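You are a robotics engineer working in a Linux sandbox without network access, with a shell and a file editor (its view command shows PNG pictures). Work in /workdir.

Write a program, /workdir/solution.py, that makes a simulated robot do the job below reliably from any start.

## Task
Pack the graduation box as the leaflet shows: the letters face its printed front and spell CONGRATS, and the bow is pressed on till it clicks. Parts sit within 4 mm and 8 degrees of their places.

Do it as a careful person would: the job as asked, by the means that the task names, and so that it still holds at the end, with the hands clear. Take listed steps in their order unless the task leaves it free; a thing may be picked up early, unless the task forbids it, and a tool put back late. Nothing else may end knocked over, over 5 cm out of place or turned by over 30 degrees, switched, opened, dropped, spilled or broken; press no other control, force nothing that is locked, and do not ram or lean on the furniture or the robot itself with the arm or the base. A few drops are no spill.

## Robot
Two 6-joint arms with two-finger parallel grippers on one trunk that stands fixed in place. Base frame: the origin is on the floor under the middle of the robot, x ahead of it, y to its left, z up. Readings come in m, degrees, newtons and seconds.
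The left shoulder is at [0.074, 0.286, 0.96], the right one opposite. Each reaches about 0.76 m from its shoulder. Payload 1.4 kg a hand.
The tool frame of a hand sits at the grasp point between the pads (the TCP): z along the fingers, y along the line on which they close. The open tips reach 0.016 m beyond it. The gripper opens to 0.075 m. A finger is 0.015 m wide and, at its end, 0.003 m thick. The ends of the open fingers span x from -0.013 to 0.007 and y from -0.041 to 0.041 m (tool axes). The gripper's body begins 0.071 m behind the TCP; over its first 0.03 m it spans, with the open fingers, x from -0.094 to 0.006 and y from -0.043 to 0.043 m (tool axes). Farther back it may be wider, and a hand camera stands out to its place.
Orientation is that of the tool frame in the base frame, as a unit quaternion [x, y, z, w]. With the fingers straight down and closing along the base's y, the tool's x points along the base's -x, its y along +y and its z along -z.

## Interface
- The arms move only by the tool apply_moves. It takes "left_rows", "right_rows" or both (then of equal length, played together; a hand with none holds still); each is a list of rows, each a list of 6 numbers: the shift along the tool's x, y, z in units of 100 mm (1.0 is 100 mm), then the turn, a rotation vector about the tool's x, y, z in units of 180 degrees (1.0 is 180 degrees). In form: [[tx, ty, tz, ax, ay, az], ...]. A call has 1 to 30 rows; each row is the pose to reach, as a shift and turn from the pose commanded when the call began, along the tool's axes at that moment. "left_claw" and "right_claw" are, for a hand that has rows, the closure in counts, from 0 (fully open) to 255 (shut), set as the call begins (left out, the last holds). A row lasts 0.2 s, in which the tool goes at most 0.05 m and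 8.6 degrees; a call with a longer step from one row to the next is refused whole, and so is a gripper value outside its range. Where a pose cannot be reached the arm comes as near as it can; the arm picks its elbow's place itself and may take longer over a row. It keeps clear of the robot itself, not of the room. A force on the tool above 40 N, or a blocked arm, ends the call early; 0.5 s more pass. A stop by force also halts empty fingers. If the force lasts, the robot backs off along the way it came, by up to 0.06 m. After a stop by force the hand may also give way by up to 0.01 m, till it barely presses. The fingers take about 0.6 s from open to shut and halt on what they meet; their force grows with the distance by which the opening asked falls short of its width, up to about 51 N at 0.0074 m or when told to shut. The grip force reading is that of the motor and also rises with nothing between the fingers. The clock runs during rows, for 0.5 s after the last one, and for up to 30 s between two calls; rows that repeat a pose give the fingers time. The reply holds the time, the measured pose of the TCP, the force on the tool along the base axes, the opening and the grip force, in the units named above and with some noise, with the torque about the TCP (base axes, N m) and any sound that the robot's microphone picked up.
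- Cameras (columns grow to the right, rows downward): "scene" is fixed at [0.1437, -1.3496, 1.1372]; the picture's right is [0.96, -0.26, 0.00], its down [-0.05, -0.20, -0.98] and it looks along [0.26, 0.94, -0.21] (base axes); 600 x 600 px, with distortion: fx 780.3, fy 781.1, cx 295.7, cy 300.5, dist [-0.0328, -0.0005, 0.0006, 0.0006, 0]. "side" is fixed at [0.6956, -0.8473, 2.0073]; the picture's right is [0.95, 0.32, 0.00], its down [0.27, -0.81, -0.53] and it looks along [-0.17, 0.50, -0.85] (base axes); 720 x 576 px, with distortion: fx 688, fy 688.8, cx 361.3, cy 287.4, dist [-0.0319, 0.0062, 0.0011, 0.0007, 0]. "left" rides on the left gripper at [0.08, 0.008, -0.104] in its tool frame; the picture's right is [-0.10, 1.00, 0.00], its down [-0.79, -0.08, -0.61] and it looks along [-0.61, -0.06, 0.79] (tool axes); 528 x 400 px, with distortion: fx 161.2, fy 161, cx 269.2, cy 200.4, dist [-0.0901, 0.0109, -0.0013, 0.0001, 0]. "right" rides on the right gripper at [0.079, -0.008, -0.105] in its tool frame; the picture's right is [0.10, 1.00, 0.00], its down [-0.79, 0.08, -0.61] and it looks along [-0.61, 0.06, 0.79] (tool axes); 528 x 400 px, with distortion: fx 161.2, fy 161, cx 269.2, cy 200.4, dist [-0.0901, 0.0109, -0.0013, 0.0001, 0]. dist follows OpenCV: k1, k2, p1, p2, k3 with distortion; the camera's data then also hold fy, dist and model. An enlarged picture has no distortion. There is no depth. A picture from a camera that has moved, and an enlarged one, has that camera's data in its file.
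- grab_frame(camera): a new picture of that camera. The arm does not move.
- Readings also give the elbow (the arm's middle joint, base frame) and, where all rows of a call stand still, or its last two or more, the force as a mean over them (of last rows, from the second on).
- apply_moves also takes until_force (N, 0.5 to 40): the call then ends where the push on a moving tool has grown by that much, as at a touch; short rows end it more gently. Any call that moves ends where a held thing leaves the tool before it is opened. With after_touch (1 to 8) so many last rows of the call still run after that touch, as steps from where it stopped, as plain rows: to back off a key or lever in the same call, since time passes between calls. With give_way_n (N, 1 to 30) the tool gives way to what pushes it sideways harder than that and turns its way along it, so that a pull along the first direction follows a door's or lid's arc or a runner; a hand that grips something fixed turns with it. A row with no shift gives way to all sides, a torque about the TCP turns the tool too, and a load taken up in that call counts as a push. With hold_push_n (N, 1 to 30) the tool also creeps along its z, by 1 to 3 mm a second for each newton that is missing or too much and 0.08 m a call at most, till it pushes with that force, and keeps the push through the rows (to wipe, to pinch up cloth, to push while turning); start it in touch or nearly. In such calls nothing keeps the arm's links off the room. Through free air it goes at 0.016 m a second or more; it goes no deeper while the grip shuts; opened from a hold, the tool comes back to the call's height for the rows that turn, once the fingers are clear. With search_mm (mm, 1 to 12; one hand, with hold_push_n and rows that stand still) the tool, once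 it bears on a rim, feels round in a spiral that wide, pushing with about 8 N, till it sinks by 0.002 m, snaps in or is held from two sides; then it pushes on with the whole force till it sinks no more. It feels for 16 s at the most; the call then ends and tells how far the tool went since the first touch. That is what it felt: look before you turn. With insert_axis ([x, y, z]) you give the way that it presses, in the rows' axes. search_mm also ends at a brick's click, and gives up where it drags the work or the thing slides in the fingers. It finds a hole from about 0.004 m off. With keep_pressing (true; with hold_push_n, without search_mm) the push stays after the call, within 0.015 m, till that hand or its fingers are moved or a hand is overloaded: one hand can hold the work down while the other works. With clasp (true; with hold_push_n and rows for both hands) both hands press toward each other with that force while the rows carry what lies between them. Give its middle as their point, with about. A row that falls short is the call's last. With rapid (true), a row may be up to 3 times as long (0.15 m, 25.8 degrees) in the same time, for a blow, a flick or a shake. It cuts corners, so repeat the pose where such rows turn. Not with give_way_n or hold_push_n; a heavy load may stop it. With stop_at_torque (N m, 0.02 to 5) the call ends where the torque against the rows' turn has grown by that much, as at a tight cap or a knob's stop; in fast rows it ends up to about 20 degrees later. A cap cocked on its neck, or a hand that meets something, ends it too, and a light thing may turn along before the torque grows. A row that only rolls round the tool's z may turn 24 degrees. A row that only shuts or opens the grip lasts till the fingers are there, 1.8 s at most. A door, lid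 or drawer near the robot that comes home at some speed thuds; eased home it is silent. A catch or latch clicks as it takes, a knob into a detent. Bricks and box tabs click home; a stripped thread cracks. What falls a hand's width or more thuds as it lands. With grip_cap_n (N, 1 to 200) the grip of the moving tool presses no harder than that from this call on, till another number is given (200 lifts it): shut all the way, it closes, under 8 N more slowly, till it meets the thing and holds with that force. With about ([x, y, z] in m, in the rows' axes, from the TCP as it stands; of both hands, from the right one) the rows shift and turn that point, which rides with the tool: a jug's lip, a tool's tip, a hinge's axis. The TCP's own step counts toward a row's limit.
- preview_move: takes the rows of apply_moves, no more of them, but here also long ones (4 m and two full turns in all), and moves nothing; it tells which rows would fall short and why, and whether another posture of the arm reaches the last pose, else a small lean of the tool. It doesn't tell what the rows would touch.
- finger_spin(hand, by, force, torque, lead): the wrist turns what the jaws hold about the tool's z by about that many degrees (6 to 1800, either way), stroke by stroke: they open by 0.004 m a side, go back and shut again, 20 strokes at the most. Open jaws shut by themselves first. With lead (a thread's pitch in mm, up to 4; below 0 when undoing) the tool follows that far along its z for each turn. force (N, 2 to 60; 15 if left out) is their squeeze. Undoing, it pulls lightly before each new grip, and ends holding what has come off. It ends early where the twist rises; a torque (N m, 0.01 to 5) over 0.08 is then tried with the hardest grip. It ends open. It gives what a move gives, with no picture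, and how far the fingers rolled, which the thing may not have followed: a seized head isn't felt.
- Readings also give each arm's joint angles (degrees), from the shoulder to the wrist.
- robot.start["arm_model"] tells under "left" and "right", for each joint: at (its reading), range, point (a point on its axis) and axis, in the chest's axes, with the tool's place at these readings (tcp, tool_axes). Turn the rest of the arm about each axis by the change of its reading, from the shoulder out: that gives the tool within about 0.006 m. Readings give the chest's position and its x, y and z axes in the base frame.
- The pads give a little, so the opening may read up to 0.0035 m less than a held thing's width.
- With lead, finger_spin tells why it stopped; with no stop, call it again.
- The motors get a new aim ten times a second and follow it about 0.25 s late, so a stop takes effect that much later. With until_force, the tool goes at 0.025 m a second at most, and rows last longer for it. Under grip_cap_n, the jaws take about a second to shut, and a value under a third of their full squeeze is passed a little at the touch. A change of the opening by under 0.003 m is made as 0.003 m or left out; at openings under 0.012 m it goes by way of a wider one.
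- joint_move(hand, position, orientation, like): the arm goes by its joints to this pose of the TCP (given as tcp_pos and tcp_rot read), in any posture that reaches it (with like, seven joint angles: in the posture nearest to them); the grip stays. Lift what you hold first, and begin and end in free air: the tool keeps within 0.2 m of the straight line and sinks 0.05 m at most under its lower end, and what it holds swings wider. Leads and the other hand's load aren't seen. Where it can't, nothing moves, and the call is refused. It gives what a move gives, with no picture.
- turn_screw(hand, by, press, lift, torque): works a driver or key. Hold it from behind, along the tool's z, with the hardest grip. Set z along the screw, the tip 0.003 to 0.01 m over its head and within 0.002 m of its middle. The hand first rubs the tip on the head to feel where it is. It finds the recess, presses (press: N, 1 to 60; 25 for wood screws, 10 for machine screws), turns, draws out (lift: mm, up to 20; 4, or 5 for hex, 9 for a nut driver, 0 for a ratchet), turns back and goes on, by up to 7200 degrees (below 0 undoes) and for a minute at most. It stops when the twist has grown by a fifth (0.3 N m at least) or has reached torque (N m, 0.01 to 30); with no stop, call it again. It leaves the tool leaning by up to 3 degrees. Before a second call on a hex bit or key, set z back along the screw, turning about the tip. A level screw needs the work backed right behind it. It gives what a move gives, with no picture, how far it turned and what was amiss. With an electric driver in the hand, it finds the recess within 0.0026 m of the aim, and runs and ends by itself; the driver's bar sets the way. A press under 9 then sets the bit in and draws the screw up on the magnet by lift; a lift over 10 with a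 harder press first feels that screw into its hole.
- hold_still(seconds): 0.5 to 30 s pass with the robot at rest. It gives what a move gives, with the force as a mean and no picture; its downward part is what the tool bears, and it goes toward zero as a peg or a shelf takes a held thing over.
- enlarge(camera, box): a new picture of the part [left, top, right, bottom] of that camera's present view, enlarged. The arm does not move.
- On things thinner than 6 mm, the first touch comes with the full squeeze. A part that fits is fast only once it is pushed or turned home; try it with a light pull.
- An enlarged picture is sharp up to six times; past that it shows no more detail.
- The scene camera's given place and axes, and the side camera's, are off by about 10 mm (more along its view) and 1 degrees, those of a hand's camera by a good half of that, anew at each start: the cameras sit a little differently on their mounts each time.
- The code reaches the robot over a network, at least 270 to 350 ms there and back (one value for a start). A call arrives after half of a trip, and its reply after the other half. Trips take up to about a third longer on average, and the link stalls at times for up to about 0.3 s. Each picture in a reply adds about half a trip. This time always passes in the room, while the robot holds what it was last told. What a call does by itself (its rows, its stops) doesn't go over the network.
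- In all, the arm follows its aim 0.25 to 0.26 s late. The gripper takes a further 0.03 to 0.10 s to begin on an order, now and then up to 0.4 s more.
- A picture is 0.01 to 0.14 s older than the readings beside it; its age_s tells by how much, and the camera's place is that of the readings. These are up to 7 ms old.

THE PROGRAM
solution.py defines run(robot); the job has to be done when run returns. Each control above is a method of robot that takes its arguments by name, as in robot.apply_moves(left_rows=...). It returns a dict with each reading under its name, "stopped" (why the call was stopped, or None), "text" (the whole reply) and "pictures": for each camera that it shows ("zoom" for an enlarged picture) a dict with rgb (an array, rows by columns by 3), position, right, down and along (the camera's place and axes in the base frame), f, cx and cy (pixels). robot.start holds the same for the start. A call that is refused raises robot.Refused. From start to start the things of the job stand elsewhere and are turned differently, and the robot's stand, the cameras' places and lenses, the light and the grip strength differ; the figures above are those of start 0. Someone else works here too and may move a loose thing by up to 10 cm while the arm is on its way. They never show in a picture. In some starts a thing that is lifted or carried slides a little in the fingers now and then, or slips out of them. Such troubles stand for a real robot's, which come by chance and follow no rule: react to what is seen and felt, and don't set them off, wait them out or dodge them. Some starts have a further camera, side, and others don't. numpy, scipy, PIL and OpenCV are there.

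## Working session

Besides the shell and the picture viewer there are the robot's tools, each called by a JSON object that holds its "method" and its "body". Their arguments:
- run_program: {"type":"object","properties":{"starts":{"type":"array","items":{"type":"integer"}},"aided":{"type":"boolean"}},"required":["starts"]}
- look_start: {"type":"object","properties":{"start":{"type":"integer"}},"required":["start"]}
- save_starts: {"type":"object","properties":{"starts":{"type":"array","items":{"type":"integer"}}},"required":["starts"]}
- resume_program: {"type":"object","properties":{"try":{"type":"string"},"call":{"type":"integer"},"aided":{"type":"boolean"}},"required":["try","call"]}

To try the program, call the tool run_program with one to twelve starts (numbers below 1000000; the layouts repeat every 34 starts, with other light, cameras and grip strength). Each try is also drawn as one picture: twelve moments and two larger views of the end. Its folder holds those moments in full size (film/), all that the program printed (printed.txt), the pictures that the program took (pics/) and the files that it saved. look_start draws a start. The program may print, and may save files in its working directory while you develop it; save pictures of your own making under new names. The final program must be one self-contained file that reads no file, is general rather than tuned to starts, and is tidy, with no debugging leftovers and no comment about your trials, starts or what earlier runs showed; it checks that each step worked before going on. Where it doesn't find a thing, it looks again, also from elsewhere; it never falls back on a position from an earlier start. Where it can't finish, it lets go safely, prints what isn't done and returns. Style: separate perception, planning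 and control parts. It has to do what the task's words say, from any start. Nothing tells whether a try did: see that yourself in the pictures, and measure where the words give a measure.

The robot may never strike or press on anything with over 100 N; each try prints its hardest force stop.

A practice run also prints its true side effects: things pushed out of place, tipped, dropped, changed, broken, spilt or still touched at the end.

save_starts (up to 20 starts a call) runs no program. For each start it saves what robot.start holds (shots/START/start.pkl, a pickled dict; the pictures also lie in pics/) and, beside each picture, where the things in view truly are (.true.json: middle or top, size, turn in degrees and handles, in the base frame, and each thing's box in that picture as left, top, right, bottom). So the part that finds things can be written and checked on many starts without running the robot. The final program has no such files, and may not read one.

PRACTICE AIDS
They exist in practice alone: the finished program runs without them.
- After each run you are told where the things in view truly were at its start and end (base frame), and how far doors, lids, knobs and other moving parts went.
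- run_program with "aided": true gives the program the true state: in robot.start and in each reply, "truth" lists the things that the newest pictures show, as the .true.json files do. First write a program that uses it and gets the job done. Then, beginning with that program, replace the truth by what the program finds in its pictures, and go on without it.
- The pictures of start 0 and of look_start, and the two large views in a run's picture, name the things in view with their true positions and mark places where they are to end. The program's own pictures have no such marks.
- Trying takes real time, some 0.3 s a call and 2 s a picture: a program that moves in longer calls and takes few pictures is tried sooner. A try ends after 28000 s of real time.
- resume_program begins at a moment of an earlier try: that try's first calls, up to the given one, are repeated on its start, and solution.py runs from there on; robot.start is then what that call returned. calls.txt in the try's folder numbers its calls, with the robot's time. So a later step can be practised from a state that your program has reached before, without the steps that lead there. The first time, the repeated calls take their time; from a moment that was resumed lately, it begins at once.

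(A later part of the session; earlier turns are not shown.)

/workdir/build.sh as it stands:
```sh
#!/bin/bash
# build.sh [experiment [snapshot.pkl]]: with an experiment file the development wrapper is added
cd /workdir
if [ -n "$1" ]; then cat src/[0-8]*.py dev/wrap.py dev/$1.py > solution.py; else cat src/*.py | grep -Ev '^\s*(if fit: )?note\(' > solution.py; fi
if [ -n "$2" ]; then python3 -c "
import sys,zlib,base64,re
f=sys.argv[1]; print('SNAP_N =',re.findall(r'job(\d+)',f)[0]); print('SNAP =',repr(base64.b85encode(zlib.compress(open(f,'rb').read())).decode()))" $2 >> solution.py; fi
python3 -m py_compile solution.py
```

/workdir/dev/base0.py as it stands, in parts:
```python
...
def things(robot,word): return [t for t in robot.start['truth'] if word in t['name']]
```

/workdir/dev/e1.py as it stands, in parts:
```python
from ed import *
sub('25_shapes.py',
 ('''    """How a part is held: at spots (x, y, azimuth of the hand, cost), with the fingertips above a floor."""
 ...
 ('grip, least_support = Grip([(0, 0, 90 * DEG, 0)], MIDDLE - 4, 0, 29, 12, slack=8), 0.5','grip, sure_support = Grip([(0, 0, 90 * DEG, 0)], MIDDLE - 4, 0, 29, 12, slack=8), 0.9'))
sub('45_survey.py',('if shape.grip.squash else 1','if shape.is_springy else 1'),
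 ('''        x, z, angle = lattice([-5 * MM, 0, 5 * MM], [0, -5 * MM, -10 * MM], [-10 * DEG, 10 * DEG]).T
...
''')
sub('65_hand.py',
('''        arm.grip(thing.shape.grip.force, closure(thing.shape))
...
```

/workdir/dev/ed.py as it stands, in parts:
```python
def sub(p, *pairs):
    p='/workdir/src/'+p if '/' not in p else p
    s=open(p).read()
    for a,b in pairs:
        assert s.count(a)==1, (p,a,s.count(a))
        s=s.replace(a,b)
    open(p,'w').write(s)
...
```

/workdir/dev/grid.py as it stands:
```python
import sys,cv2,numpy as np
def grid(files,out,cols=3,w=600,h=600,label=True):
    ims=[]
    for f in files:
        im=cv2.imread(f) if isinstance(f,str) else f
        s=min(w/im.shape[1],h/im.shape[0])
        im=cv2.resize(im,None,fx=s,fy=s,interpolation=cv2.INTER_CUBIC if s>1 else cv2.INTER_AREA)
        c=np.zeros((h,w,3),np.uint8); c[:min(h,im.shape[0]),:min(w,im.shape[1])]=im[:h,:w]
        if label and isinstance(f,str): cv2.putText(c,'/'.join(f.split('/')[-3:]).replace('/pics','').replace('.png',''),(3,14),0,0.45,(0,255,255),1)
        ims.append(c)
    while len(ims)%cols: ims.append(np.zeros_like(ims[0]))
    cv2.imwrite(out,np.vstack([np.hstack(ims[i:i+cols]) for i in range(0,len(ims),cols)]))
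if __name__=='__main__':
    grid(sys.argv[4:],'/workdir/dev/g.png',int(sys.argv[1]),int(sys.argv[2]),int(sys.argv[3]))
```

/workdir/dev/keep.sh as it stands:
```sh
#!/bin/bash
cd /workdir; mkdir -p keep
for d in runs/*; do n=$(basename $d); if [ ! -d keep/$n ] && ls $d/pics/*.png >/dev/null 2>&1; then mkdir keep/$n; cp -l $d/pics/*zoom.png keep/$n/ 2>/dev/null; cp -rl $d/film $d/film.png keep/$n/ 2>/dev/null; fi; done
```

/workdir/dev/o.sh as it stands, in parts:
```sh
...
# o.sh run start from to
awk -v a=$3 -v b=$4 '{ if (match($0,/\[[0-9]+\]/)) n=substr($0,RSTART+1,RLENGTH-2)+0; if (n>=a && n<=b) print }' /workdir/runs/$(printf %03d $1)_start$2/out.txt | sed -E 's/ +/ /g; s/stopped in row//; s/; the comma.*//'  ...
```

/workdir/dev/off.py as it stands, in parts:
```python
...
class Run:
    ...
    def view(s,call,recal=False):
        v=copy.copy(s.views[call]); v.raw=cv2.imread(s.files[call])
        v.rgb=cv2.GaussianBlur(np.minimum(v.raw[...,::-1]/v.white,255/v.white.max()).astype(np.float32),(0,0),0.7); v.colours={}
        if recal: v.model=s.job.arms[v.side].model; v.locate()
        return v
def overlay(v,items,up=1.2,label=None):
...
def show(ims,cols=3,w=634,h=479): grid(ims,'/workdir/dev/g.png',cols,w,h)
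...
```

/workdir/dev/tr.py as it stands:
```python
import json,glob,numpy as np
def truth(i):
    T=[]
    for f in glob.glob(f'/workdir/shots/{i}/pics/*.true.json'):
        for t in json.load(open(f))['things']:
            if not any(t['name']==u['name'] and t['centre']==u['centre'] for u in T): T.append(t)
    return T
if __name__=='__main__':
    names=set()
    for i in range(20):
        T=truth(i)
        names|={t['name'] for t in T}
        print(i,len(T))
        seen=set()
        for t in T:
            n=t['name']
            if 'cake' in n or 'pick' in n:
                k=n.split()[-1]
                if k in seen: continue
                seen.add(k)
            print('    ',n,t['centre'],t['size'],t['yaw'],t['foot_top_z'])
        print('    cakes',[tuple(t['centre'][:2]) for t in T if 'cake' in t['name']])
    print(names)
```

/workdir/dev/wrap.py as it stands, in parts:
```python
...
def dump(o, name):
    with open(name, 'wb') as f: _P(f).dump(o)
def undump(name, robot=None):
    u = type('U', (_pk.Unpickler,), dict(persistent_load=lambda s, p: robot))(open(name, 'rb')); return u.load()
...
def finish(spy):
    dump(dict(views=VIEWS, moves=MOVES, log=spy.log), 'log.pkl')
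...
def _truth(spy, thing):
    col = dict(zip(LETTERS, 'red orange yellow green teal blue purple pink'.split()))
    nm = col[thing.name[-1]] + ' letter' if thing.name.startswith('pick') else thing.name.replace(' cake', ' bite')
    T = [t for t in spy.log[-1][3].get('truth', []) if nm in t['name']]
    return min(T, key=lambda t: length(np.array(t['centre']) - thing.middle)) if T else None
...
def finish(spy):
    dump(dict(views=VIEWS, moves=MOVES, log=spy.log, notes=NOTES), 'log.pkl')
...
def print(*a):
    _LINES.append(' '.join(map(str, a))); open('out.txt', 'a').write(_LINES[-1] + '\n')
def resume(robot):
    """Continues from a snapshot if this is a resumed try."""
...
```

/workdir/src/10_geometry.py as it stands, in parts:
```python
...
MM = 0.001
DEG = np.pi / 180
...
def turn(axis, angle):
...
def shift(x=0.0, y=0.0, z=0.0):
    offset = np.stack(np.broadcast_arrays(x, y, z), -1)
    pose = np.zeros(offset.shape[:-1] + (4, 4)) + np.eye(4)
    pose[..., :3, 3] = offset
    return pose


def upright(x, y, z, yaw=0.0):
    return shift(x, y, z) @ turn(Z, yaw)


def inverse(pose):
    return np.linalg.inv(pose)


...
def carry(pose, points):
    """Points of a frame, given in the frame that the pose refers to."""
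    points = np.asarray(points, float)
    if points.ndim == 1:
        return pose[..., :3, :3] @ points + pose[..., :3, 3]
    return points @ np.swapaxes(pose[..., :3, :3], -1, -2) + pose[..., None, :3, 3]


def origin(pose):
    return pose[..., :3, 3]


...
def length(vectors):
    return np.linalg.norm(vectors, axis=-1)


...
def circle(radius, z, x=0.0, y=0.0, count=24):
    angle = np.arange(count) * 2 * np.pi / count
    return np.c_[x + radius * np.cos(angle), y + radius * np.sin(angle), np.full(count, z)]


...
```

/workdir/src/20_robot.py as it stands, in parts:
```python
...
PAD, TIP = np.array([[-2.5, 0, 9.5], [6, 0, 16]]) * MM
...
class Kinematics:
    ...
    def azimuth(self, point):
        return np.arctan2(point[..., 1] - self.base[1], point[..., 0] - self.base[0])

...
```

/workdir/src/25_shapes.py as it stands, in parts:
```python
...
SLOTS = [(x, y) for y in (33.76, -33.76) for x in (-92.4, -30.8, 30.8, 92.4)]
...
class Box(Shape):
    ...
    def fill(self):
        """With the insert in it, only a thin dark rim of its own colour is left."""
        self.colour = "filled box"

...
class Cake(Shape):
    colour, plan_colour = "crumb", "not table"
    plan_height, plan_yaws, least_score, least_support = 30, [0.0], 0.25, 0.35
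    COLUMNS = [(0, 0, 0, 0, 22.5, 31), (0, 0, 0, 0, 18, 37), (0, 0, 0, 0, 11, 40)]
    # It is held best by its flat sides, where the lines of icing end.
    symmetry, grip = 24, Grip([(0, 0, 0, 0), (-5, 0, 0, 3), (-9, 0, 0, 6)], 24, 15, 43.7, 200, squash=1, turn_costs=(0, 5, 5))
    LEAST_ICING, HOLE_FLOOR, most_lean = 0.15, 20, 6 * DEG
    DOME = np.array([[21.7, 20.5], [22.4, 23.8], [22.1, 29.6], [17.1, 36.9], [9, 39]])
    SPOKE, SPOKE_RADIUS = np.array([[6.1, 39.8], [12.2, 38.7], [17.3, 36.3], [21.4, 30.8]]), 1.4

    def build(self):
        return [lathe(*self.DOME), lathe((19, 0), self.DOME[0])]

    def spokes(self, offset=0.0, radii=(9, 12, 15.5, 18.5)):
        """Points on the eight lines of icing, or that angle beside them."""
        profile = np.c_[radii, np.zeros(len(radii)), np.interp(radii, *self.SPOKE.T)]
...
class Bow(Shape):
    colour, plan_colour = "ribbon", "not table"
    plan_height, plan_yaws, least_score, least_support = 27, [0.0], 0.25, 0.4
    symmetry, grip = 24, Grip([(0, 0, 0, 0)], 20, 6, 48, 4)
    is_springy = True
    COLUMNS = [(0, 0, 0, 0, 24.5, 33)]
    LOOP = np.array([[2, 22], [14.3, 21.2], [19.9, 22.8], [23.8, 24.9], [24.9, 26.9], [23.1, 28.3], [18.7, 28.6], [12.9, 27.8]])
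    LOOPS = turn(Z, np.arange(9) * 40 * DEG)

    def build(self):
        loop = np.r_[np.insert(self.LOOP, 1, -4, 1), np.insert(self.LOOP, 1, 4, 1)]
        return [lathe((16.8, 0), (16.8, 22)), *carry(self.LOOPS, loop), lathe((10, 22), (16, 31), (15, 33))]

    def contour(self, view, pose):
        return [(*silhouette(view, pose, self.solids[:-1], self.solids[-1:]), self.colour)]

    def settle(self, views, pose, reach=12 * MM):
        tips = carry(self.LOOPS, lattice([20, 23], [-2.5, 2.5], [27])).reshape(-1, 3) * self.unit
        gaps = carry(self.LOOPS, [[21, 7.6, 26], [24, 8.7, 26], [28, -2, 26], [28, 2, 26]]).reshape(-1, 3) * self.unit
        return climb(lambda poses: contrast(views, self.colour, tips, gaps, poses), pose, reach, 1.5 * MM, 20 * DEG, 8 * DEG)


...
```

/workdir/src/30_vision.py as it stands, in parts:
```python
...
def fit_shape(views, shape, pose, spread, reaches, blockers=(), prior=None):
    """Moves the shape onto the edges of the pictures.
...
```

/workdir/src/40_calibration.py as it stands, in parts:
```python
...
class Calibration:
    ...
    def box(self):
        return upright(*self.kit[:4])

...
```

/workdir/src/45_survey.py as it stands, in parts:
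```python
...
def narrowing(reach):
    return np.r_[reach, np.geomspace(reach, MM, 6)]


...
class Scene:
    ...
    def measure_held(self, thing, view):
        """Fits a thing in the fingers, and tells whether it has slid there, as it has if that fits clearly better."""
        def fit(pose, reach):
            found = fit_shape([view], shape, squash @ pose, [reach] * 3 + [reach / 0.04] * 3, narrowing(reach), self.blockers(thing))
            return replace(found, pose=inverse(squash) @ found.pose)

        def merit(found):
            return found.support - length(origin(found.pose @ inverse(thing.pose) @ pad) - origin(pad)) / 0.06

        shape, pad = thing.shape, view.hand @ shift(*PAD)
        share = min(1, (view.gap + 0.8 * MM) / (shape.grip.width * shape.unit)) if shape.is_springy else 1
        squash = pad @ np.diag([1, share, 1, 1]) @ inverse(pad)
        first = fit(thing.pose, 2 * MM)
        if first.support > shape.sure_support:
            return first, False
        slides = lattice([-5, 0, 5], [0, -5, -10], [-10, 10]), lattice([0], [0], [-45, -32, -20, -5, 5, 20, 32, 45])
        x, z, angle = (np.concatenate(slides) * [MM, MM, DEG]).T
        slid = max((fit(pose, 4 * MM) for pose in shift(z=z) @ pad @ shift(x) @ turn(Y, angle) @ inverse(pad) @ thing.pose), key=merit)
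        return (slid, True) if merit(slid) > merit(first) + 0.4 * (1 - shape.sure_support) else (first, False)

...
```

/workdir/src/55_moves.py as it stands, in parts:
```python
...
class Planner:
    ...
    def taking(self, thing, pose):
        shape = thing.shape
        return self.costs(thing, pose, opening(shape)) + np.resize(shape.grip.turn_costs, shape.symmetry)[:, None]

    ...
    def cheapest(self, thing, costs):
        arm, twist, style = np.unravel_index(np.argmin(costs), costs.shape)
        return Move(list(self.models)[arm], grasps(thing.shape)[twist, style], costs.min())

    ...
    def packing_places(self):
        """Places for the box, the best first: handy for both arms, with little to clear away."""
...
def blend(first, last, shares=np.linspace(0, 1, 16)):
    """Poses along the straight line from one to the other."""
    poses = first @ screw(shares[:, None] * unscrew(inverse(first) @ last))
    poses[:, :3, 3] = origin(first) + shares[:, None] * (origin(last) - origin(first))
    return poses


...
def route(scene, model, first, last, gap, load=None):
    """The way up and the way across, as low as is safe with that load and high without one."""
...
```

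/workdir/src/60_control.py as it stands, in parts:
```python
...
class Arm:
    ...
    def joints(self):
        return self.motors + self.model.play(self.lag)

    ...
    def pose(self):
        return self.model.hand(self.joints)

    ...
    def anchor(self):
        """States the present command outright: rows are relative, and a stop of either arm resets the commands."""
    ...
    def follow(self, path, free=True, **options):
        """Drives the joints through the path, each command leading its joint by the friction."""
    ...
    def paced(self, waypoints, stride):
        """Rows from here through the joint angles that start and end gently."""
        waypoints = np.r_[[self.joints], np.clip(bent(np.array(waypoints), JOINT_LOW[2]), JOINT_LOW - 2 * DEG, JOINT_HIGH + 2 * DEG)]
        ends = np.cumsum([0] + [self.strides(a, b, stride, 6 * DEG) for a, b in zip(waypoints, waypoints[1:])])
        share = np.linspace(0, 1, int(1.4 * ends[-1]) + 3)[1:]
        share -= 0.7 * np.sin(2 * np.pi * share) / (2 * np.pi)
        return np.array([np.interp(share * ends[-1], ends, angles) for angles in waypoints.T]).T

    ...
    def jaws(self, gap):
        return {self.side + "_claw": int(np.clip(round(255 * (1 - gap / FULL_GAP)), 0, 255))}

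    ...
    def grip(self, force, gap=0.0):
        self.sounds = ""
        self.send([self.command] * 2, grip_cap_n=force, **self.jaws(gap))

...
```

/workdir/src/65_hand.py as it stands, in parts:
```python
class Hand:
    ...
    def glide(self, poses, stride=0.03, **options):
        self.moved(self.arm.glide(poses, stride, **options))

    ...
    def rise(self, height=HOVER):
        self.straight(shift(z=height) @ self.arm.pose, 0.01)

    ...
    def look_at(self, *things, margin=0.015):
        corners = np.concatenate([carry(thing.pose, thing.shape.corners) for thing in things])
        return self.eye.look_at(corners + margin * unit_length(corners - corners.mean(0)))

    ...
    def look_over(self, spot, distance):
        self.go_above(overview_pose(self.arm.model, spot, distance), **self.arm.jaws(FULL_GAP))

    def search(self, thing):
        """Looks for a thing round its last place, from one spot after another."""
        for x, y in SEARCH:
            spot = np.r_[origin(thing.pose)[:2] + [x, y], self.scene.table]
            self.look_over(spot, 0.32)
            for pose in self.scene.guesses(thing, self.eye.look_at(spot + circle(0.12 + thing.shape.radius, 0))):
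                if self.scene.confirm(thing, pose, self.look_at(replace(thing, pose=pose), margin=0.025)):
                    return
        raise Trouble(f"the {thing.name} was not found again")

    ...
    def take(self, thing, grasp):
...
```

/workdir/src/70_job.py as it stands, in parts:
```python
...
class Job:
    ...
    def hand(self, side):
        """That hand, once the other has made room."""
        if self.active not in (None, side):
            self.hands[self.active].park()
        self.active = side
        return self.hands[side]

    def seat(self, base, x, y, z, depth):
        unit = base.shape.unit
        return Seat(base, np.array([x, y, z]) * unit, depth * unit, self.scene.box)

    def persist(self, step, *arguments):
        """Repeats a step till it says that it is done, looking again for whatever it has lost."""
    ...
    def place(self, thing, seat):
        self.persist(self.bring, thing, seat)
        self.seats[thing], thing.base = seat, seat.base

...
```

```bash
cd /workdir && cat > dev/t90.py <<'E'
# relative errors (held thing minus base) at hover, along the horizontal line of sight / across / z ; fitted and as-gripped
from off import *
def err(x,pose): 
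    t=x['truth']; return carry(pose,[0,0,(t['foot_top_z'][1]-t['foot_top_z'][0])/2])-t['centre']
np.set_printoptions(precision=1)
for a in sys.argv[1:]:
    n,st=map(int,a.split(':')); R=Run(n,st); N=R.notes; out={}
    for i,x in enumerate(N[:-3]):
        if x['kind']=='hover' and N[i+1]['kind']=='hold' and N[i+2]['kind']=='locate' and N[i+1]['truth'] and N[i+2]['truth']:
            k='pick' if 'pick' in x['name'] else x['name'][:5] if 'cake' in x['name'] else None
            if not k: continue
            h,b=N[i+1],N[i+2]; v=R.views[h['calls'][0]]; ray=origin(h['fit'].pose)-origin(v.pose); T=turn(Z,-np.arctan2(ray[1],ray[0]))[:3,:3]; e=err(b,b['fit'].pose)
            out.setdefault(k,[]).append(np.r_[T@(err(h,h['fit'].pose)-e),T@(err(h,h['before'])-e)]/MM)
    for k,a in out.items(): print(n,st,'%-5s %2d fit %s sd %s | gripped %s sd %s'%(k,len(a),np.mean(a,0)[:3],np.std(a,0)[:3],np.mean(a,0)[3:],np.std(a,0)[3:]))
E
python3 dev/t90.py 62:12 62:13 62:16 48:10 48:3 48:11 48:14
```

```text
62 12 choco  3 fit [ 1.6 -0.5 -1.1] sd [0.3 0.3 0.3] | gripped [ 0.2 -0.3  0. ] sd [0.4 0.6 0.6]
62 12 lemon  7 fit [ 1.8  0.1 -0.7] sd [0.5 0.5 0.4] | gripped [0.3 0.1 0.5] sd [0.4 0.4 0.6]
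62 12 red v  2 fit [ 1.8  0.4 -1.1] sd [0.3 0.8 0.3] | gripped [0.2 0.3 0.2] sd [0.1 0.7 0.3]
62 12 pick   8 fit [ 1.2  0.1 -1.2] sd [0.5 0.6 0.6] | gripped [ 1.   0.3 -0.5] sd [0.5 0.5 0.5]
62 13 choco  1 fit [ 2.5 -0.3 -1.8] sd [0. 0. 0.] | gripped [ 1.  -0.4 -0.1] sd [0. 0. 0.]
62 13 lemon  1 fit [ 3.1 -0.3 -1.6] sd [0. 0. 0.] | gripped [ 0.  -0.4  0.5] sd [0. 0. 0.]
62 13 red v  1 fit [ 3.2  0.9 -2.9] sd [0. 0. 0.] | gripped [-0.2  0.8 -0.5] sd [0. 0. 0.]
62 16 choco  2 fit [ 2.3 -0.2 -1.2] sd [1.1 0.7 1. ] | gripped [-0.9 -0.3  0.2] sd [0.1 0.6 0.6]
62 16 lemon  6 fit [ 2.   0.2 -0.5] sd [0.4 0.5 0.9] | gripped [-1.3  0.   0.9] sd [1.  0.5 0.4]
62 16 red v  4 fit [ 2.6  0.6 -1.7] sd [0.4 0.6 0.5] | gripped [-0.8  0.5  0.2] sd [1.  0.6 0.4]
62 16 pick   9 fit [0.7 0.3 0. ] sd [0.3 0.6 0.5] | gripped [0.2 0.3 0.2] sd [0.5 0.5 0.5]
48 10 choco  3 fit [0.3 0.5 0.4] sd [0.1 0.9 0.7] | gripped [0.1 0.3 0.8] sd [0.1 0.8 0.8]
48 10 lemon  5 fit [-0.   0.4  0.9] sd [0.3 0.6 0.7] | gripped [-0.1  0.1  0.9] sd [0.3 0.5 0.5]
48 10 red v  4 fit [ 0.6  0.1 -0.1] sd [0.6 0.4 0.4] | gripped [0.3 0.  0.6] sd [0.3 0.4 0.1]
48 10 pick  13 fit [ 0.  -0.4  1.1] sd [0.5 0.4 0.9] | gripped [ 0.1 -0.3  1.8] sd [0.7 0.8 1. ]
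48 3 choco  2 fit [-0.4  0.  -0.3] sd [0.1 0.4 0.4] | gripped [ 0.3 -0.1 -0.5] sd [0.1 0.5 0.2]
48 3 lemon  6 fit [-0.  -0.1  0. ] sd [1.4 0.9 1.1] | gripped [ 0.6  0.1 -0.1] sd [0.8 0.7 0.5]
48 3 red v  4 fit [ 0.9  0.1 -0.3] sd [0.3 0.4 0.3] | gripped [ 0.1 -0.  -0.2] sd [0.3 0.3 0.2]
48 3 pick   6 fit [-0.4 -0.1  0.4] sd [0.3 0.5 0.4] | gripped [-0.3 -0.2  0.7] sd [0.3 0.4 0.4]
48 11 choco  2 fit [-0.1  0.2 -0.5] sd [0.  0.3 0.3] | gripped [ 0.4 -0.2 -0.3] sd [0.  0.4 0.3]
48 11 lemon  4 fit [ 0.4  0.3 -0.2] sd [0.6 0.3 0.3] | gripped [-0.2  0.1  0.3] sd [0.8 0.3 0.4]
48 11 red v  4 fit [ 1.2  0.6 -0.9] sd [0.6 0.1 0.6] | gripped [-0.2  0.4  0.1] sd [0.4 0.1 0.4]
48 11 pick   5 fit [-0.5 -0.4  0.5] sd [0.8 0.5 0.8] | gripped [-0.9 -0.3  0.7] sd [1.  0.5 0.9]
48 14 choco  5 fit [ 0.9 -0.5  0.1] sd [0.3 0.5 0.6] | gripped [ 0.7 -0.6 -0.1] sd [0.5 0.7 0.5]
48 14 lemon  9 fit [-0.2 -0.   0.7] sd [1.9 0.3 0.7] | gripped [-0.8 -0.1  0.8] sd [0.7 0.4 0.5]
48 14 red v  2 fit [ 1.3 -0.3 -0.6] sd [0.5 0.2 0.6] | gripped [ 0.3 -0.2 -0.3] sd [0.2 0.2 0.3]
48 14 pick   6 fit [-0.4 -0.1  0.2] sd [0.9 0.5 0.4] | gripped [ 0.2 -0.   0.1] sd [0.7 0.5 0.4]
```

```bash
cd /workdir && cat > dev/t91.py <<'E'
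# squash share scan for held cakes
from off import *
def err(x,pose): 
    t=x['truth']; return carry(pose,[0,0,(t['foot_top_z'][1]-t['foot_top_z'][0])/2])-t['centre']
np.set_printoptions(precision=2)
S=[1,.98,.96,.94,.92,.9,.88]
for a in sys.argv[1:]:
    n,st=map(int,a.split(':')); R=Run(n,st); N=R.notes
    for i,x in enumerate(N[:-3]):
        if x['kind']=='hover' and N[i+1]['kind']=='hold' and N[i+2]['kind']=='locate' and 'cake' in x['name']:
            h,b=N[i+1],N[i+2]; v=R.view(h['calls'][0]); ray=origin(h['fit'].pose)-origin(v.pose); T=turn(Z,-np.arctan2(ray[1],ray[0]))[:3,:3]; e=err(b,b['fit'].pose); o=[]
            pad=v.hand@shift(*PAD); sh=Cake(h['shape'].unit/MM)
            for s in S:
                q=pad@np.diag([1,s,1,1])@inverse(pad); f=fit_shape([v],sh,q@h['before'],[2*MM]*3+[.05]*3,narrowing(2*MM)); o.append((f.support,(T@(err(h,inverse(q)@f.pose)-e))[0]/MM))
            o=np.array(o); k=np.argmax(o[:,0]); F=[l[3][v.side+'_gripper_force'] for l in R.log if l[0] in (v.call-1,v.call-2)]
            print(st,x['name'][:3],'gap %.3f F %.1f best %.2f sup %.2f (1: %.2f)'%(v.gap/44.8/sh.unit,np.mean(F),S[k],o[k,0],o[0,0]),np.round(o[:,1],1))
E
python3 dev/t91.py 62:12 62:13 62:16
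```

```text
12 cho gap 0.955 F 0.4 best 0.98 sup 0.85 (1: 0.83) [ 1.4  0.4 -0.6 -1.6 -2.4 -3.5 -4.4]
12 cho gap 0.955 F 0.6 best 0.98 sup 0.85 (1: 0.85) [ 2.1  1.1  0.2 -0.8 -1.7 -2.7 -3.7]
12 lem gap 0.955 F 0.5 best 0.96 sup 0.87 (1: 0.85) [ 1.2  0.4 -0.5 -1.4 -2.2 -2.9 -3.7]
12 red gap 0.955 F 0.8 best 0.98 sup 0.93 (1: 0.90) [ 1.5  0.8 -0.  -0.7 -1.4 -2.1 -2.6]
12 lem gap 0.959 F 0.4 best 0.94 sup 0.82 (1: 0.79) [ 1.1  0.2 -0.6 -1.4 -2.6 -3.7 -4.5]
12 lem gap 0.948 F 0.8 best 1.00 sup 0.89 (1: 0.89) [ 2.   1.2  0.4 -0.3 -1.  -1.8 -2.6]
12 lem gap 0.948 F 0.5 best 0.96 sup 0.87 (1: 0.82) [ 2.1  1.4  0.6 -0.  -0.8 -1.4 -2.2]
12 lem gap 0.948 F 1.1 best 0.98 sup 0.89 (1: 0.86) [ 2.   1.2  0.5 -0.2 -1.  -1.7 -2.5]
12 lem gap 0.948 F 0.8 best 0.98 sup 0.86 (1: 0.83) [ 2.1  1.3  0.6 -0.1 -0.9 -1.6 -2.3]
12 red gap 0.948 F 0.4 best 1.00 sup 0.79 (1: 0.79) [ 2.1  1.2  0.6 -0.2 -1.  -1.7 -2.5]
12 lem gap 0.955 F 0.3 best 1.00 sup 0.75 (1: 0.75) [ 2.4  1.2  0.1 -1.  -2.1 -2.8 -3.7]
12 cho gap 0.953 F 0.5 best 0.90 sup 0.77 (1: 0.71) [ 1.3  0.5 -0.5 -1.4 -2.4 -3.1 -4. ]
13 cho gap 0.950 F 0.3 best 0.98 sup 0.91 (1: 0.89) [ 2.5  1.5  0.6 -0.3 -1.1 -2.1 -2.8]
13 lem gap 0.916 F 0.7 best 0.94 sup 0.81 (1: 0.77) [ 3.1  2.2  1.1  0.2 -0.6 -1.6 -2.6]
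13 red gap 0.909 F 1.4 best 0.94 sup 0.94 (1: 0.86) [ 3.2  2.3  1.4  0.5 -0.3 -1.3 -2.1]
16 cho gap 0.945 F 0.7 best 0.98 sup 0.93 (1: 0.90) [ 1.2  0.4 -0.4 -1.2 -2.  -2.8 -3.4]
16 lem gap 0.945 F 0.4 best 0.98 sup 0.94 (1: 0.90) [ 1.7  0.7 -0.2 -1.1 -2.  -2.9 -3.7]
16 red gap 0.913 F 0.8 best 0.94 sup 0.82 (1: 0.81) [ 2.6  1.7  0.7 -0.3 -1.5 -2.5 -3.6]
16 red gap 0.913 F 0.8 best 0.94 sup 0.84 (1: 0.75) [ 1.9  1.2  0.4 -0.7 -1.8 -2.9 -3.9]
16 lem gap 0.913 F 1.1 best 0.94 sup 0.81 (1: 0.76) [ 1.7  0.6 -0.4 -1.3 -2.2 -3.1 -4.1]
16 lem gap 0.913 F 0.9 best 0.88 sup 0.81 (1: 0.74) [ 2.   1.3  0.1 -0.9 -1.9 -2.8 -3.8]
16 lem gap 0.913 F 1.1 best 0.94 sup 0.81 (1: 0.75) [ 2.   1.1  0.1 -1.  -2.  -2.9 -3.9]
16 lem gap 0.913 F 1.2 best 0.94 sup 0.92 (1: 0.75) [ 2.7  2.2  1.6  0.9  0.3 -0.4 -1.1]
16 red gap 0.913 F 1.6 best 0.94 sup 0.92 (1: 0.78) [ 3.1  2.6  2.   1.3  0.5 -0.3 -1. ]
16 red gap 0.913 F 1.5 best 0.94 sup 0.93 (1: 0.79) [ 2.8  2.2  1.6  0.8 -0.  -0.8 -1.5]
16 lem gap 0.913 F 0.8 best 0.94 sup 0.79 (1: 0.77) [ 2.1  1.5  0.8  0.1 -0.8 -1.7 -2.7]
16 cho gap 0.913 F 0.9 best 0.94 sup 0.84 (1: 0.74) [ 3.4  2.6  1.6  0.5 -0.6 -1.6 -2.6]
```

```bash
cd /workdir && cat dev/ed.py && cat > dev/e10.py <<'E'
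from ed import *
sub('25_shapes.py',
("    LEAST_ICING, HOLE_FLOOR, most_lean = 0.15, 20, 6 * DEG\n","    LEAST_ICING, HOLE_FLOOR, most_lean, is_springy = 0.15, 20, 6 * DEG, True\n"),
("20, 6, 48, 4)","20, 6, 47.2, 4)"))
sub('45_survey.py',
("min(1, (view.gap + 0.8 * MM) / (shape.grip.width * shape.unit))","min(1, view.gap / (shape.grip.width * shape.unit))"))
sub('65_hand.py',
("""    def search(self, thing):
""","""    def look_round(self, spot):
        \"\"\"Views of the spot's surroundings from two sides.\"\"\"
        views, across = [], turn(Z, self.arm.model.azimuth(spot))[:3, 1]
        for side in (1, -1):
            self.look_over(spot + 0.08 * side * across, 0.3)
            views.append(self.eye.look_at(spot + circle(0.13, 0.02)))
        return views

    def search(self, thing):
"""))
E
cd dev && python3 e10.py; cd ..; cat > dev/x11.py <<'E'
def run(robot):
    import traceback
    try:
        spy, job = resume(robot); sc = job.scene; box = sc.box; rng = np.random.default_rng(int(sc.table * 1e6))
        job.persist(job.draw_box, job.planner.packing_places()[0][0])
        job.place(sc.insert, job.seat(box, 0, 0, Box.FLOOR, 20)); box.shape.fill()
        cakes = sorted(sc.cakes, key=lambda c: -length(c.middle - job.arms['left'].model.base))
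        for (x, y), c in zip(SLOTS, cakes[:3]): job.place(c, job.seat(box, x, y, Box.FLOOR, 13))
        D = []
        for i, t in enumerate(cakes[3:] + [sc.bow] + sc.picks):
            def step():
                goal = job.seat(box, *SLOTS[(i + 3) % 8], 30 if 'cake' in t.name else 55, 0).pose
                mv = job.planner.cheapest(t, job.planner.taking(t, t.pose))
                if not np.isfinite(mv.cost): return True
                h = job.hand(mv.side); arm = h.arm; h.take(t, mv.grasp); k = rng.random()
                if k < 0.3: path = blend(arm.pose, shift(z=rng.uniform(0.025, 0.08)) @ arm.pose)
                else:
                    h.rise(); up, across = route(sc, arm.model, arm.pose, shift(*origin(goal) - origin(t.pose)) @ arm.pose, arm.gap, t); arm.glide(up, 0.02); arm.anchor()
                    path = across[:int(rng.choice([8, 12, 18, 24, 32, 32]))]
                J = arm.paced(arm.model.joints(path)[1:], 0.02); n = max(1, len(J) - 3)
                arm.follow(J[:n]); spot = np.r_[(arm.pose @ h.hold)[:2, 3], sc.table]; z = (arm.pose @ h.hold)[2, 3] - sc.table
                arm.follow(J[n:], **arm.jaws(arm.gap + 0.008)); h.load = None; arm.anchor(); h.rise()
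                t.pose = upright(*spot); views = h.look_round(spot); tr = _truth(spy, t)
                D.append(dict(index=sc.things.index(t), name=t.name, spot=spot, z=z, calls=[v.call for v in views], truth=tr, poses=[o.pose.copy() for o in sc.things])); dump(D, 'drops.pkl')
                print('drop', t.name, int(z / MM), tr and (tr['tilt'], np.round((np.array(tr['centre']) - spot) / MM)))
                if tr: t.pose = upright(*tr['centre'][:2], tr['centre'][2] - 0.02)
                return True
            try: job.persist(step)
            except Trouble as e: print('skip', e)
            except (TypeError, AttributeError, KeyError) as e: print('skip', e)
    except Trouble as e: _b.print('TROUBLE', e)
    except Exception as e: print(traceback.format_exc()); _b.print('CRASH', repr(e)[:100])
    finally: finish(_b._SPY)
E
./build.sh x11
```

```text
def sub(p, *pairs):
    p='/workdir/src/'+p if '/' not in p else p
    s=open(p).read()
    for a,b in pairs:
        assert s.count(a)==1, (p,a,s.count(a))
        s=s.replace(a,b)
    open(p,'w').write(s)
def cut(p,a,b,new):
    p='/workdir/src/'+p if '/' not in p else p
    s=open(p).read(); i=s.index(a); j=s.index(b,i+1) if b else len(s)
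    open(p,'w').write(s[:i]+new+s[j:])
```

{"method": "run_program", "body": {"starts": [0,12,14,42], "aided": true}}

```text
start 0: the program ran to its end; ended at 1027 s after 573 calls; force stops 0; side effects: none; picture: runs/063_start0/film.png
truly, at the start (base frame, m): graduation gift box middle [0.523, -0.017, 0.749], turned -85.0 degrees; card insert middle [0.718, -0.397, 0.754], turned 85.0 degrees; chocolate bite cake middle [0.323, 0.253, 0.757], turned 151.0 degrees; lemon bite cake middle [0.353, 0.413, 0.757], turned -170.0 degrees; red velvet bite cake middle [0.346, 0.071, 0.757], turned 27.0 degrees; lemon bite cake middle [0.671, 0.026, 0.757], turned -50.0 degrees; lemon bite cake middle [0.667, 0.211, 0.757], turned -75.0 degrees; red velvet bite cake middle [0.466, 0.184, 0.757], turned 36.0 degrees; lemon bite cake middle [0.391, -0.103, 0.757], turned 171.0 degrees; chocolate bite cake middle [0.386, 0.16, 0.757], turned 86.0 degrees; red letter pick middle [0.439, -0.376, 0.768], turned -81.0 degrees; orange letter pick middle [0.5, -0.418, 0.768], turned -81.0 degrees; yellow letter pick middle [0.423, -0.274, 0.768], turned -81.0 degrees; green letter pick middle [0.484, -0.316, 0.768], turned -81.0 degrees; teal letter pick middle [0.447, -0.427, 0.768], turned -81.0 degrees; blue letter pick middle [0.475, -0.266, 0.768], turned -81.0 degrees
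truly, at the end (base frame, m): graduation gift box middle [0.523, -0.017, 0.749], turned -85.0 degrees; card insert middle [0.524, -0.016, 0.758], turned 95.0 degrees; chocolate bite cake middle [0.412, 0.104, 0.759], turned -172.0 degrees; lemon bite cake middle [0.402, 0.245, 0.757], turned 168.0 degrees; red velvet bite cake middle [0.484, 0.07, 0.765], turned 60.0 degrees; lemon bite cake middle [0.549, 0.08, 0.761], turned -32.0 degrees; lemon bite cake middle [0.554, 0.019, 0.761], turned -62.0 degrees; red velvet bite cake middle [0.465, 0.174, 0.757], turned 36.0 degrees; lemon bite cake middle [0.559, -0.045, 0.761], turned 163.0 degrees; chocolate bite cake middle [0.398, 0.146, 0.757], turned 85.0 degrees; red letter pick middle [0.415, -0.469, 0.747], turned -90.0 degrees; orange letter pick middle [0.638, -0.274, 0.747], turned -176.0 degrees; yellow letter pick middle [0.421, -0.273, 0.768], turned -80.0 degrees; green letter pick middle [0.485, -0.314, 0.768], turned -82.0 degrees; teal letter pick middle [0.382, -0.013, 0.741], turned 147.0 degrees; blue letter pick middle [0.474, -0.268, 0.768], turned -80.0 degrees
[123] the held thing left th; [154] the held thing left th; [187] the held thing left th; [226] the held thing left th; [254] the held thing left th; [282] the held thing left th; [288] the held thing left th; [322] the held thing left th;

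start 12: the program ran to its end; ended at 990 s after 552 calls; force stops 0; side effects: none; picture: runs/063_start12/film.png
truly, at the start (base frame, m): graduation gift box middle [0.423, -0.09, 0.752], turned -93.0 degrees; card insert middle [0.598, -0.406, 0.757], turned -8.0 degrees; chocolate bite cake middle [0.313, 0.147, 0.76], turned -104.0 degrees; lemon bite cake middle [0.283, 0.466, 0.76], turned 104.0 degrees; red velvet bite cake middle [0.226, -0.186, 0.76], turned 102.0 degrees; lemon bite cake middle [0.288, 0.065, 0.76], turned 174.0 degrees; lemon bite cake middle [0.242, 0.283, 0.76], turned 19.0 degrees; red velvet bite cake middle [0.276, 0.354, 0.76], turned -10.0 degrees; lemon bite cake middle [0.559, -0.056, 0.76], turned 84.0 degrees; chocolate bite cake middle [0.386, 0.393, 0.76], turned 8.0 degrees; red letter pick middle [0.266, -0.42, 0.772], turned -118.0 degrees; orange letter pick middle [0.289, -0.491, 0.772], turned -118.0 degrees; yellow letter pick middle [0.314, -0.329, 0.772], turned -118.0 degrees; green letter pick middle [0.338, -0.4, 0.772], turned -118.0 degrees; teal letter pick middle [0.242, -0.466, 0.772], turned -118.0 degrees; blue letter pick middle [0.362, -0.354, 0.772], turned -118.0 degrees
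truly, at the end (base frame, m): graduation gift box middle [0.423, -0.09, 0.752], turned -93.0 degrees; card insert middle [0.423, -0.09, 0.761], turned 87.0 degrees; chocolate bite cake middle [0.325, 0.132, 0.76], turned -103.0 degrees; lemon bite cake middle [0.351, 0.095, 0.76], turned 104.0 degrees; red velvet bite cake middle [0.457, -0.062, 0.764], turned 110.0 degrees; lemon bite cake middle [0.29, 0.064, 0.76], turned 174.0 degrees; lemon bite cake middle [0.346, 0.172, 0.762], turned -29.0 degrees; red velvet bite cake middle [0.275, 0.353, 0.76], turned -10.0 degrees; lemon bite cake middle [0.461, 0.0, 0.764], turned 109.0 degrees; chocolate bite cake middle [0.455, -0.121, 0.764], turned -84.0 degrees; red letter pick middle [0.266, -0.419, 0.772], turned -118.0 degrees; orange letter pick middle [0.423, -0.518, 0.744], turned 171.0 degrees; yellow letter pick middle [0.319, -0.294, 0.754], turned -97.0 degrees; green letter pick middle [0.394, 0.001, 0.748], turned -149.0 degrees; teal letter pick middle [0.242, -0.464, 0.772], turned -118.0 degrees; blue letter pick middle [0.362, -0.357, 0.772], turned -118.0 degrees
[298] the held thing left th; [323] the held thing left th;

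start 14: the program ran to its end; ended at 1048 s after 591 calls; force stops 0; side effects: none; picture: runs/063_start14/film.png
truly, at the start (base frame, m): graduation gift box middle [0.543, -0.024, 0.751], turned -93.0 degrees; card insert middle [0.727, -0.397, 0.756], turned -22.0 degrees; chocolate bite cake middle [0.554, 0.35, 0.758], turned 71.0 degrees; lemon bite cake middle [0.405, 0.376, 0.758], turned 9.0 degrees; red velvet bite cake middle [0.394, 0.128, 0.758], turned -142.0 degrees; lemon bite cake middle [0.5, 0.265, 0.758], turned -178.0 degrees; lemon bite cake middle [0.55, 0.433, 0.758], turned -88.0 degrees; red velvet bite cake middle [0.405, 0.227, 0.758], turned -50.0 degrees; lemon bite cake middle [0.454, 0.459, 0.758], turned -169.0 degrees; chocolate bite cake middle [0.4, 0.054, 0.758], turned -24.0 degrees; red letter pick middle [0.39, -0.331, 0.77], turned -77.0 degrees; orange letter pick middle [0.452, -0.367, 0.77], turned -77.0 degrees; yellow letter pick middle [0.367, -0.234, 0.77], turned -77.0 degrees; green letter pick middle [0.429, -0.271, 0.77], turned -77.0 degrees; teal letter pick middle [0.402, -0.379, 0.77], turned -77.0 degrees; blue letter pick middle [0.418, -0.222, 0.77], turned -77.0 degrees
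truly, at the end (base frame, m): graduation gift box middle [0.547, -0.025, 0.751], turned -92.0 degrees; card insert middle [0.547, -0.026, 0.759], turned 88.0 degrees; chocolate bite cake middle [0.58, 0.004, 0.762], turned 66.0 degrees; lemon bite cake middle [0.447, 0.299, 0.758], turned 9.0 degrees; red velvet bite cake middle [0.442, 0.038, 0.76], turned -118.0 degrees; lemon bite cake middle [0.579, -0.056, 0.762], turned 158.0 degrees; lemon bite cake middle [0.582, 0.063, 0.762], turned -159.0 degrees; red velvet bite cake middle [0.403, 0.214, 0.758], turned -49.0 degrees; lemon bite cake middle [0.457, 0.46, 0.758], turned -169.0 degrees; chocolate bite cake middle [0.399, 0.053, 0.758], turned -24.0 degrees; red letter pick middle [0.39, -0.333, 0.77], turned -60.0 degrees; orange letter pick middle [0.451, -0.366, 0.77], turned -77.0 degrees; yellow letter pick middle [0.443, -0.161, 0.743], turned 61.0 degrees; green letter pick middle [0.458, -0.165, 0.76], turned 88.0 degrees; teal letter pick middle [0.498, -0.231, 0.743], turned -109.0 degrees; blue letter pick middle [0.42, -0.221, 0.77], turned -77.0 degrees
[143] lost lemon cake; [225] the held thing left th; [366] the held thing left th;

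start 42: the program ran to its end; ended at 1147 s after 642 calls; force stops 0; side effects: none; picture: runs/063_start42/film.png
truly, at the start (base frame, m): graduation gift box middle [0.585, -0.077, 0.754], turned -97.0 degrees; card insert middle [0.67, -0.402, 0.758], turned 97.0 degrees; chocolate bite cake middle [0.44, 0.011, 0.761], turned -55.0 degrees; lemon bite cake middle [0.348, 0.346, 0.761], turned -133.0 degrees; red velvet bite cake middle [0.468, 0.341, 0.761], turned 91.0 degrees; lemon bite cake middle [0.353, 0.033, 0.761], turned -147.0 degrees; lemon bite cake middle [0.412, 0.263, 0.761], turned -1.0 degrees; red velvet bite cake middle [0.511, 0.453, 0.761], turned -20.0 degrees; lemon bite cake middle [0.402, 0.114, 0.761], turned -101.0 degrees; chocolate bite cake middle [0.36, 0.192, 0.761], turned 31.0 degrees; red letter pick middle [0.39, -0.377, 0.772], turned -102.0 degrees; orange letter pick middle [0.429, -0.435, 0.772], turned -102.0 degrees; yellow letter pick middle [0.411, -0.281, 0.772], turned -102.0 degrees; green letter pick middle [0.45, -0.339, 0.772], turned -102.0 degrees; teal letter pick middle [0.379, -0.425, 0.772], turned -102.0 degrees; blue letter pick middle [0.46, -0.292, 0.772], turned -102.0 degrees
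truly, at the end (base frame, m): graduation gift box middle [0.41, -0.078, 0.754], turned -87.0 degrees; card insert middle [0.409, -0.078, 0.762], turned 93.0 degrees; chocolate bite cake middle [0.437, 0.01, 0.765], turned -19.0 degrees; lemon bite cake middle [0.427, 0.134, 0.761], turned -133.0 degrees; red velvet bite cake middle [0.493, 0.287, 0.761], turned 131.0 degrees; lemon bite cake middle [0.441, -0.048, 0.765], turned -154.0 degrees; lemon bite cake middle [0.413, 0.264, 0.761], turned -1.0 degrees; red velvet bite cake middle [0.442, -0.105, 0.765], turned -65.0 degrees; lemon bite cake middle [0.37, 0.007, 0.768], turned -58.0 degrees; chocolate bite cake middle [0.36, 0.194, 0.761], turned 31.0 degrees; red letter pick middle [0.366, -0.304, 0.746], turned -67.0 degrees; orange letter pick middle [0.489, -0.339, 0.746], turned 168.0 degrees; yellow letter pick middle [0.46, -0.255, 0.746], turned 96.0 degrees; green letter pick middle [0.437, -0.177, 0.761], turned -64.0 degrees; teal letter pick middle [0.399, -0.247, 0.746], turned -69.0 degrees; blue letter pick middle [0.357, -0.107, 0.761], turned -101.0 degrees
[89] lost chocolate cake; [259] the held thing left th; [292] the held thing left th; [323] the held thing left th; [410] the held thing left th; [435] the held thing left th;
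```

```bash
cd /workdir && for s in 0 12 14 42; do grep -E '^(drop|skip)' runs/063_start$s/out.txt | sed -E 's/drop //; s/array//; s/ cake//; s/[().,]//g; s/ +/ /g' | tr '\n' ';'; echo; done; cat > dev/t92.py <<'E'
from off import *
ims=[]
for st in map(int,sys.argv[1:]):
    R=Run(63,st)
    for d in undump(R.d+'/drops.pkl'): ims.append(overlay(R.view(d['calls'][0]),[],0.55,d['name']))
show(ims,7,290,220)
E
python3 dev/t92.py 14 42
```

```text
red velvet 78 0 [ 4 -2 17];red velvet 51 73 [25 -1 25];chocolate 82 0 [ 3 -1 17];lemon 65 0 [44 2 17];chocolate 60 0 [-1 15 17];bow 17 None;pick C 66 71 [ 24 -110 7];pick O 80 71 [112 45 7];pick N 12 6 [ 1 -1 28];pick G 40 8 [ 3 1 28];pick R 73 90 [-45 3 1];pick A 34 7 [ 2 -2 28];pick T 23 None;pick S 65 None;
lemon 15 0 [ 1 1 19];chocolate 53 0 [ 1 -0 19];lemon 68 0 [-7 11 19];red velvet 3 0 [-1 1 19];lemon 75 0 [ -3 -27 19];bow 65 None;pick C 11 4 [-1 1 31];pick O 82 90 [ 86 -60 3];pick N 54 93 [-24 20 14];pick G 82 90 [-6 12 7];pick R 21 8 [ 2 3 31];pick A 8 6 [ 1 1 31];pick T 96 None;pick S 93 None;
lemon 51 0 [ 4 1 20];chocolate 8 0 [ 3 -1 20];red velvet 58 83 [-19 -10 22];lemon 80 0 [-9 16 20];red velvet 92 0 [ 2 0 20];bow 3 None;pick C 25 9 [-3 -0 32];pick O 37 8 [-2 1 32];pick N 85 90 [-19 18 5];pick G 78 128 [ 0 -76 22];pick R 91 90 [49 65 5];pick A 7 2 [ 1 1 32];pick T 64 None;pick S 77 None;
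red velvet 79 180 [53 15 18];lemon 56 72 [-16 -25 25];lemon 19 0 [-2 -1 18];chocolate 31 0 [-3 -0 18];lemon 75 0 [-2 0 18];pick C 38 90 [-30 73 3];pick O 78 90 [39 53 3];pick N 66 90 [34 -5 3];pick G 80 90 [-18 -14 18];pick R 65 90 [29 -6 3];pick A 66 61 [-14 10 18];pick T 64 None;pick S 23 None;
```

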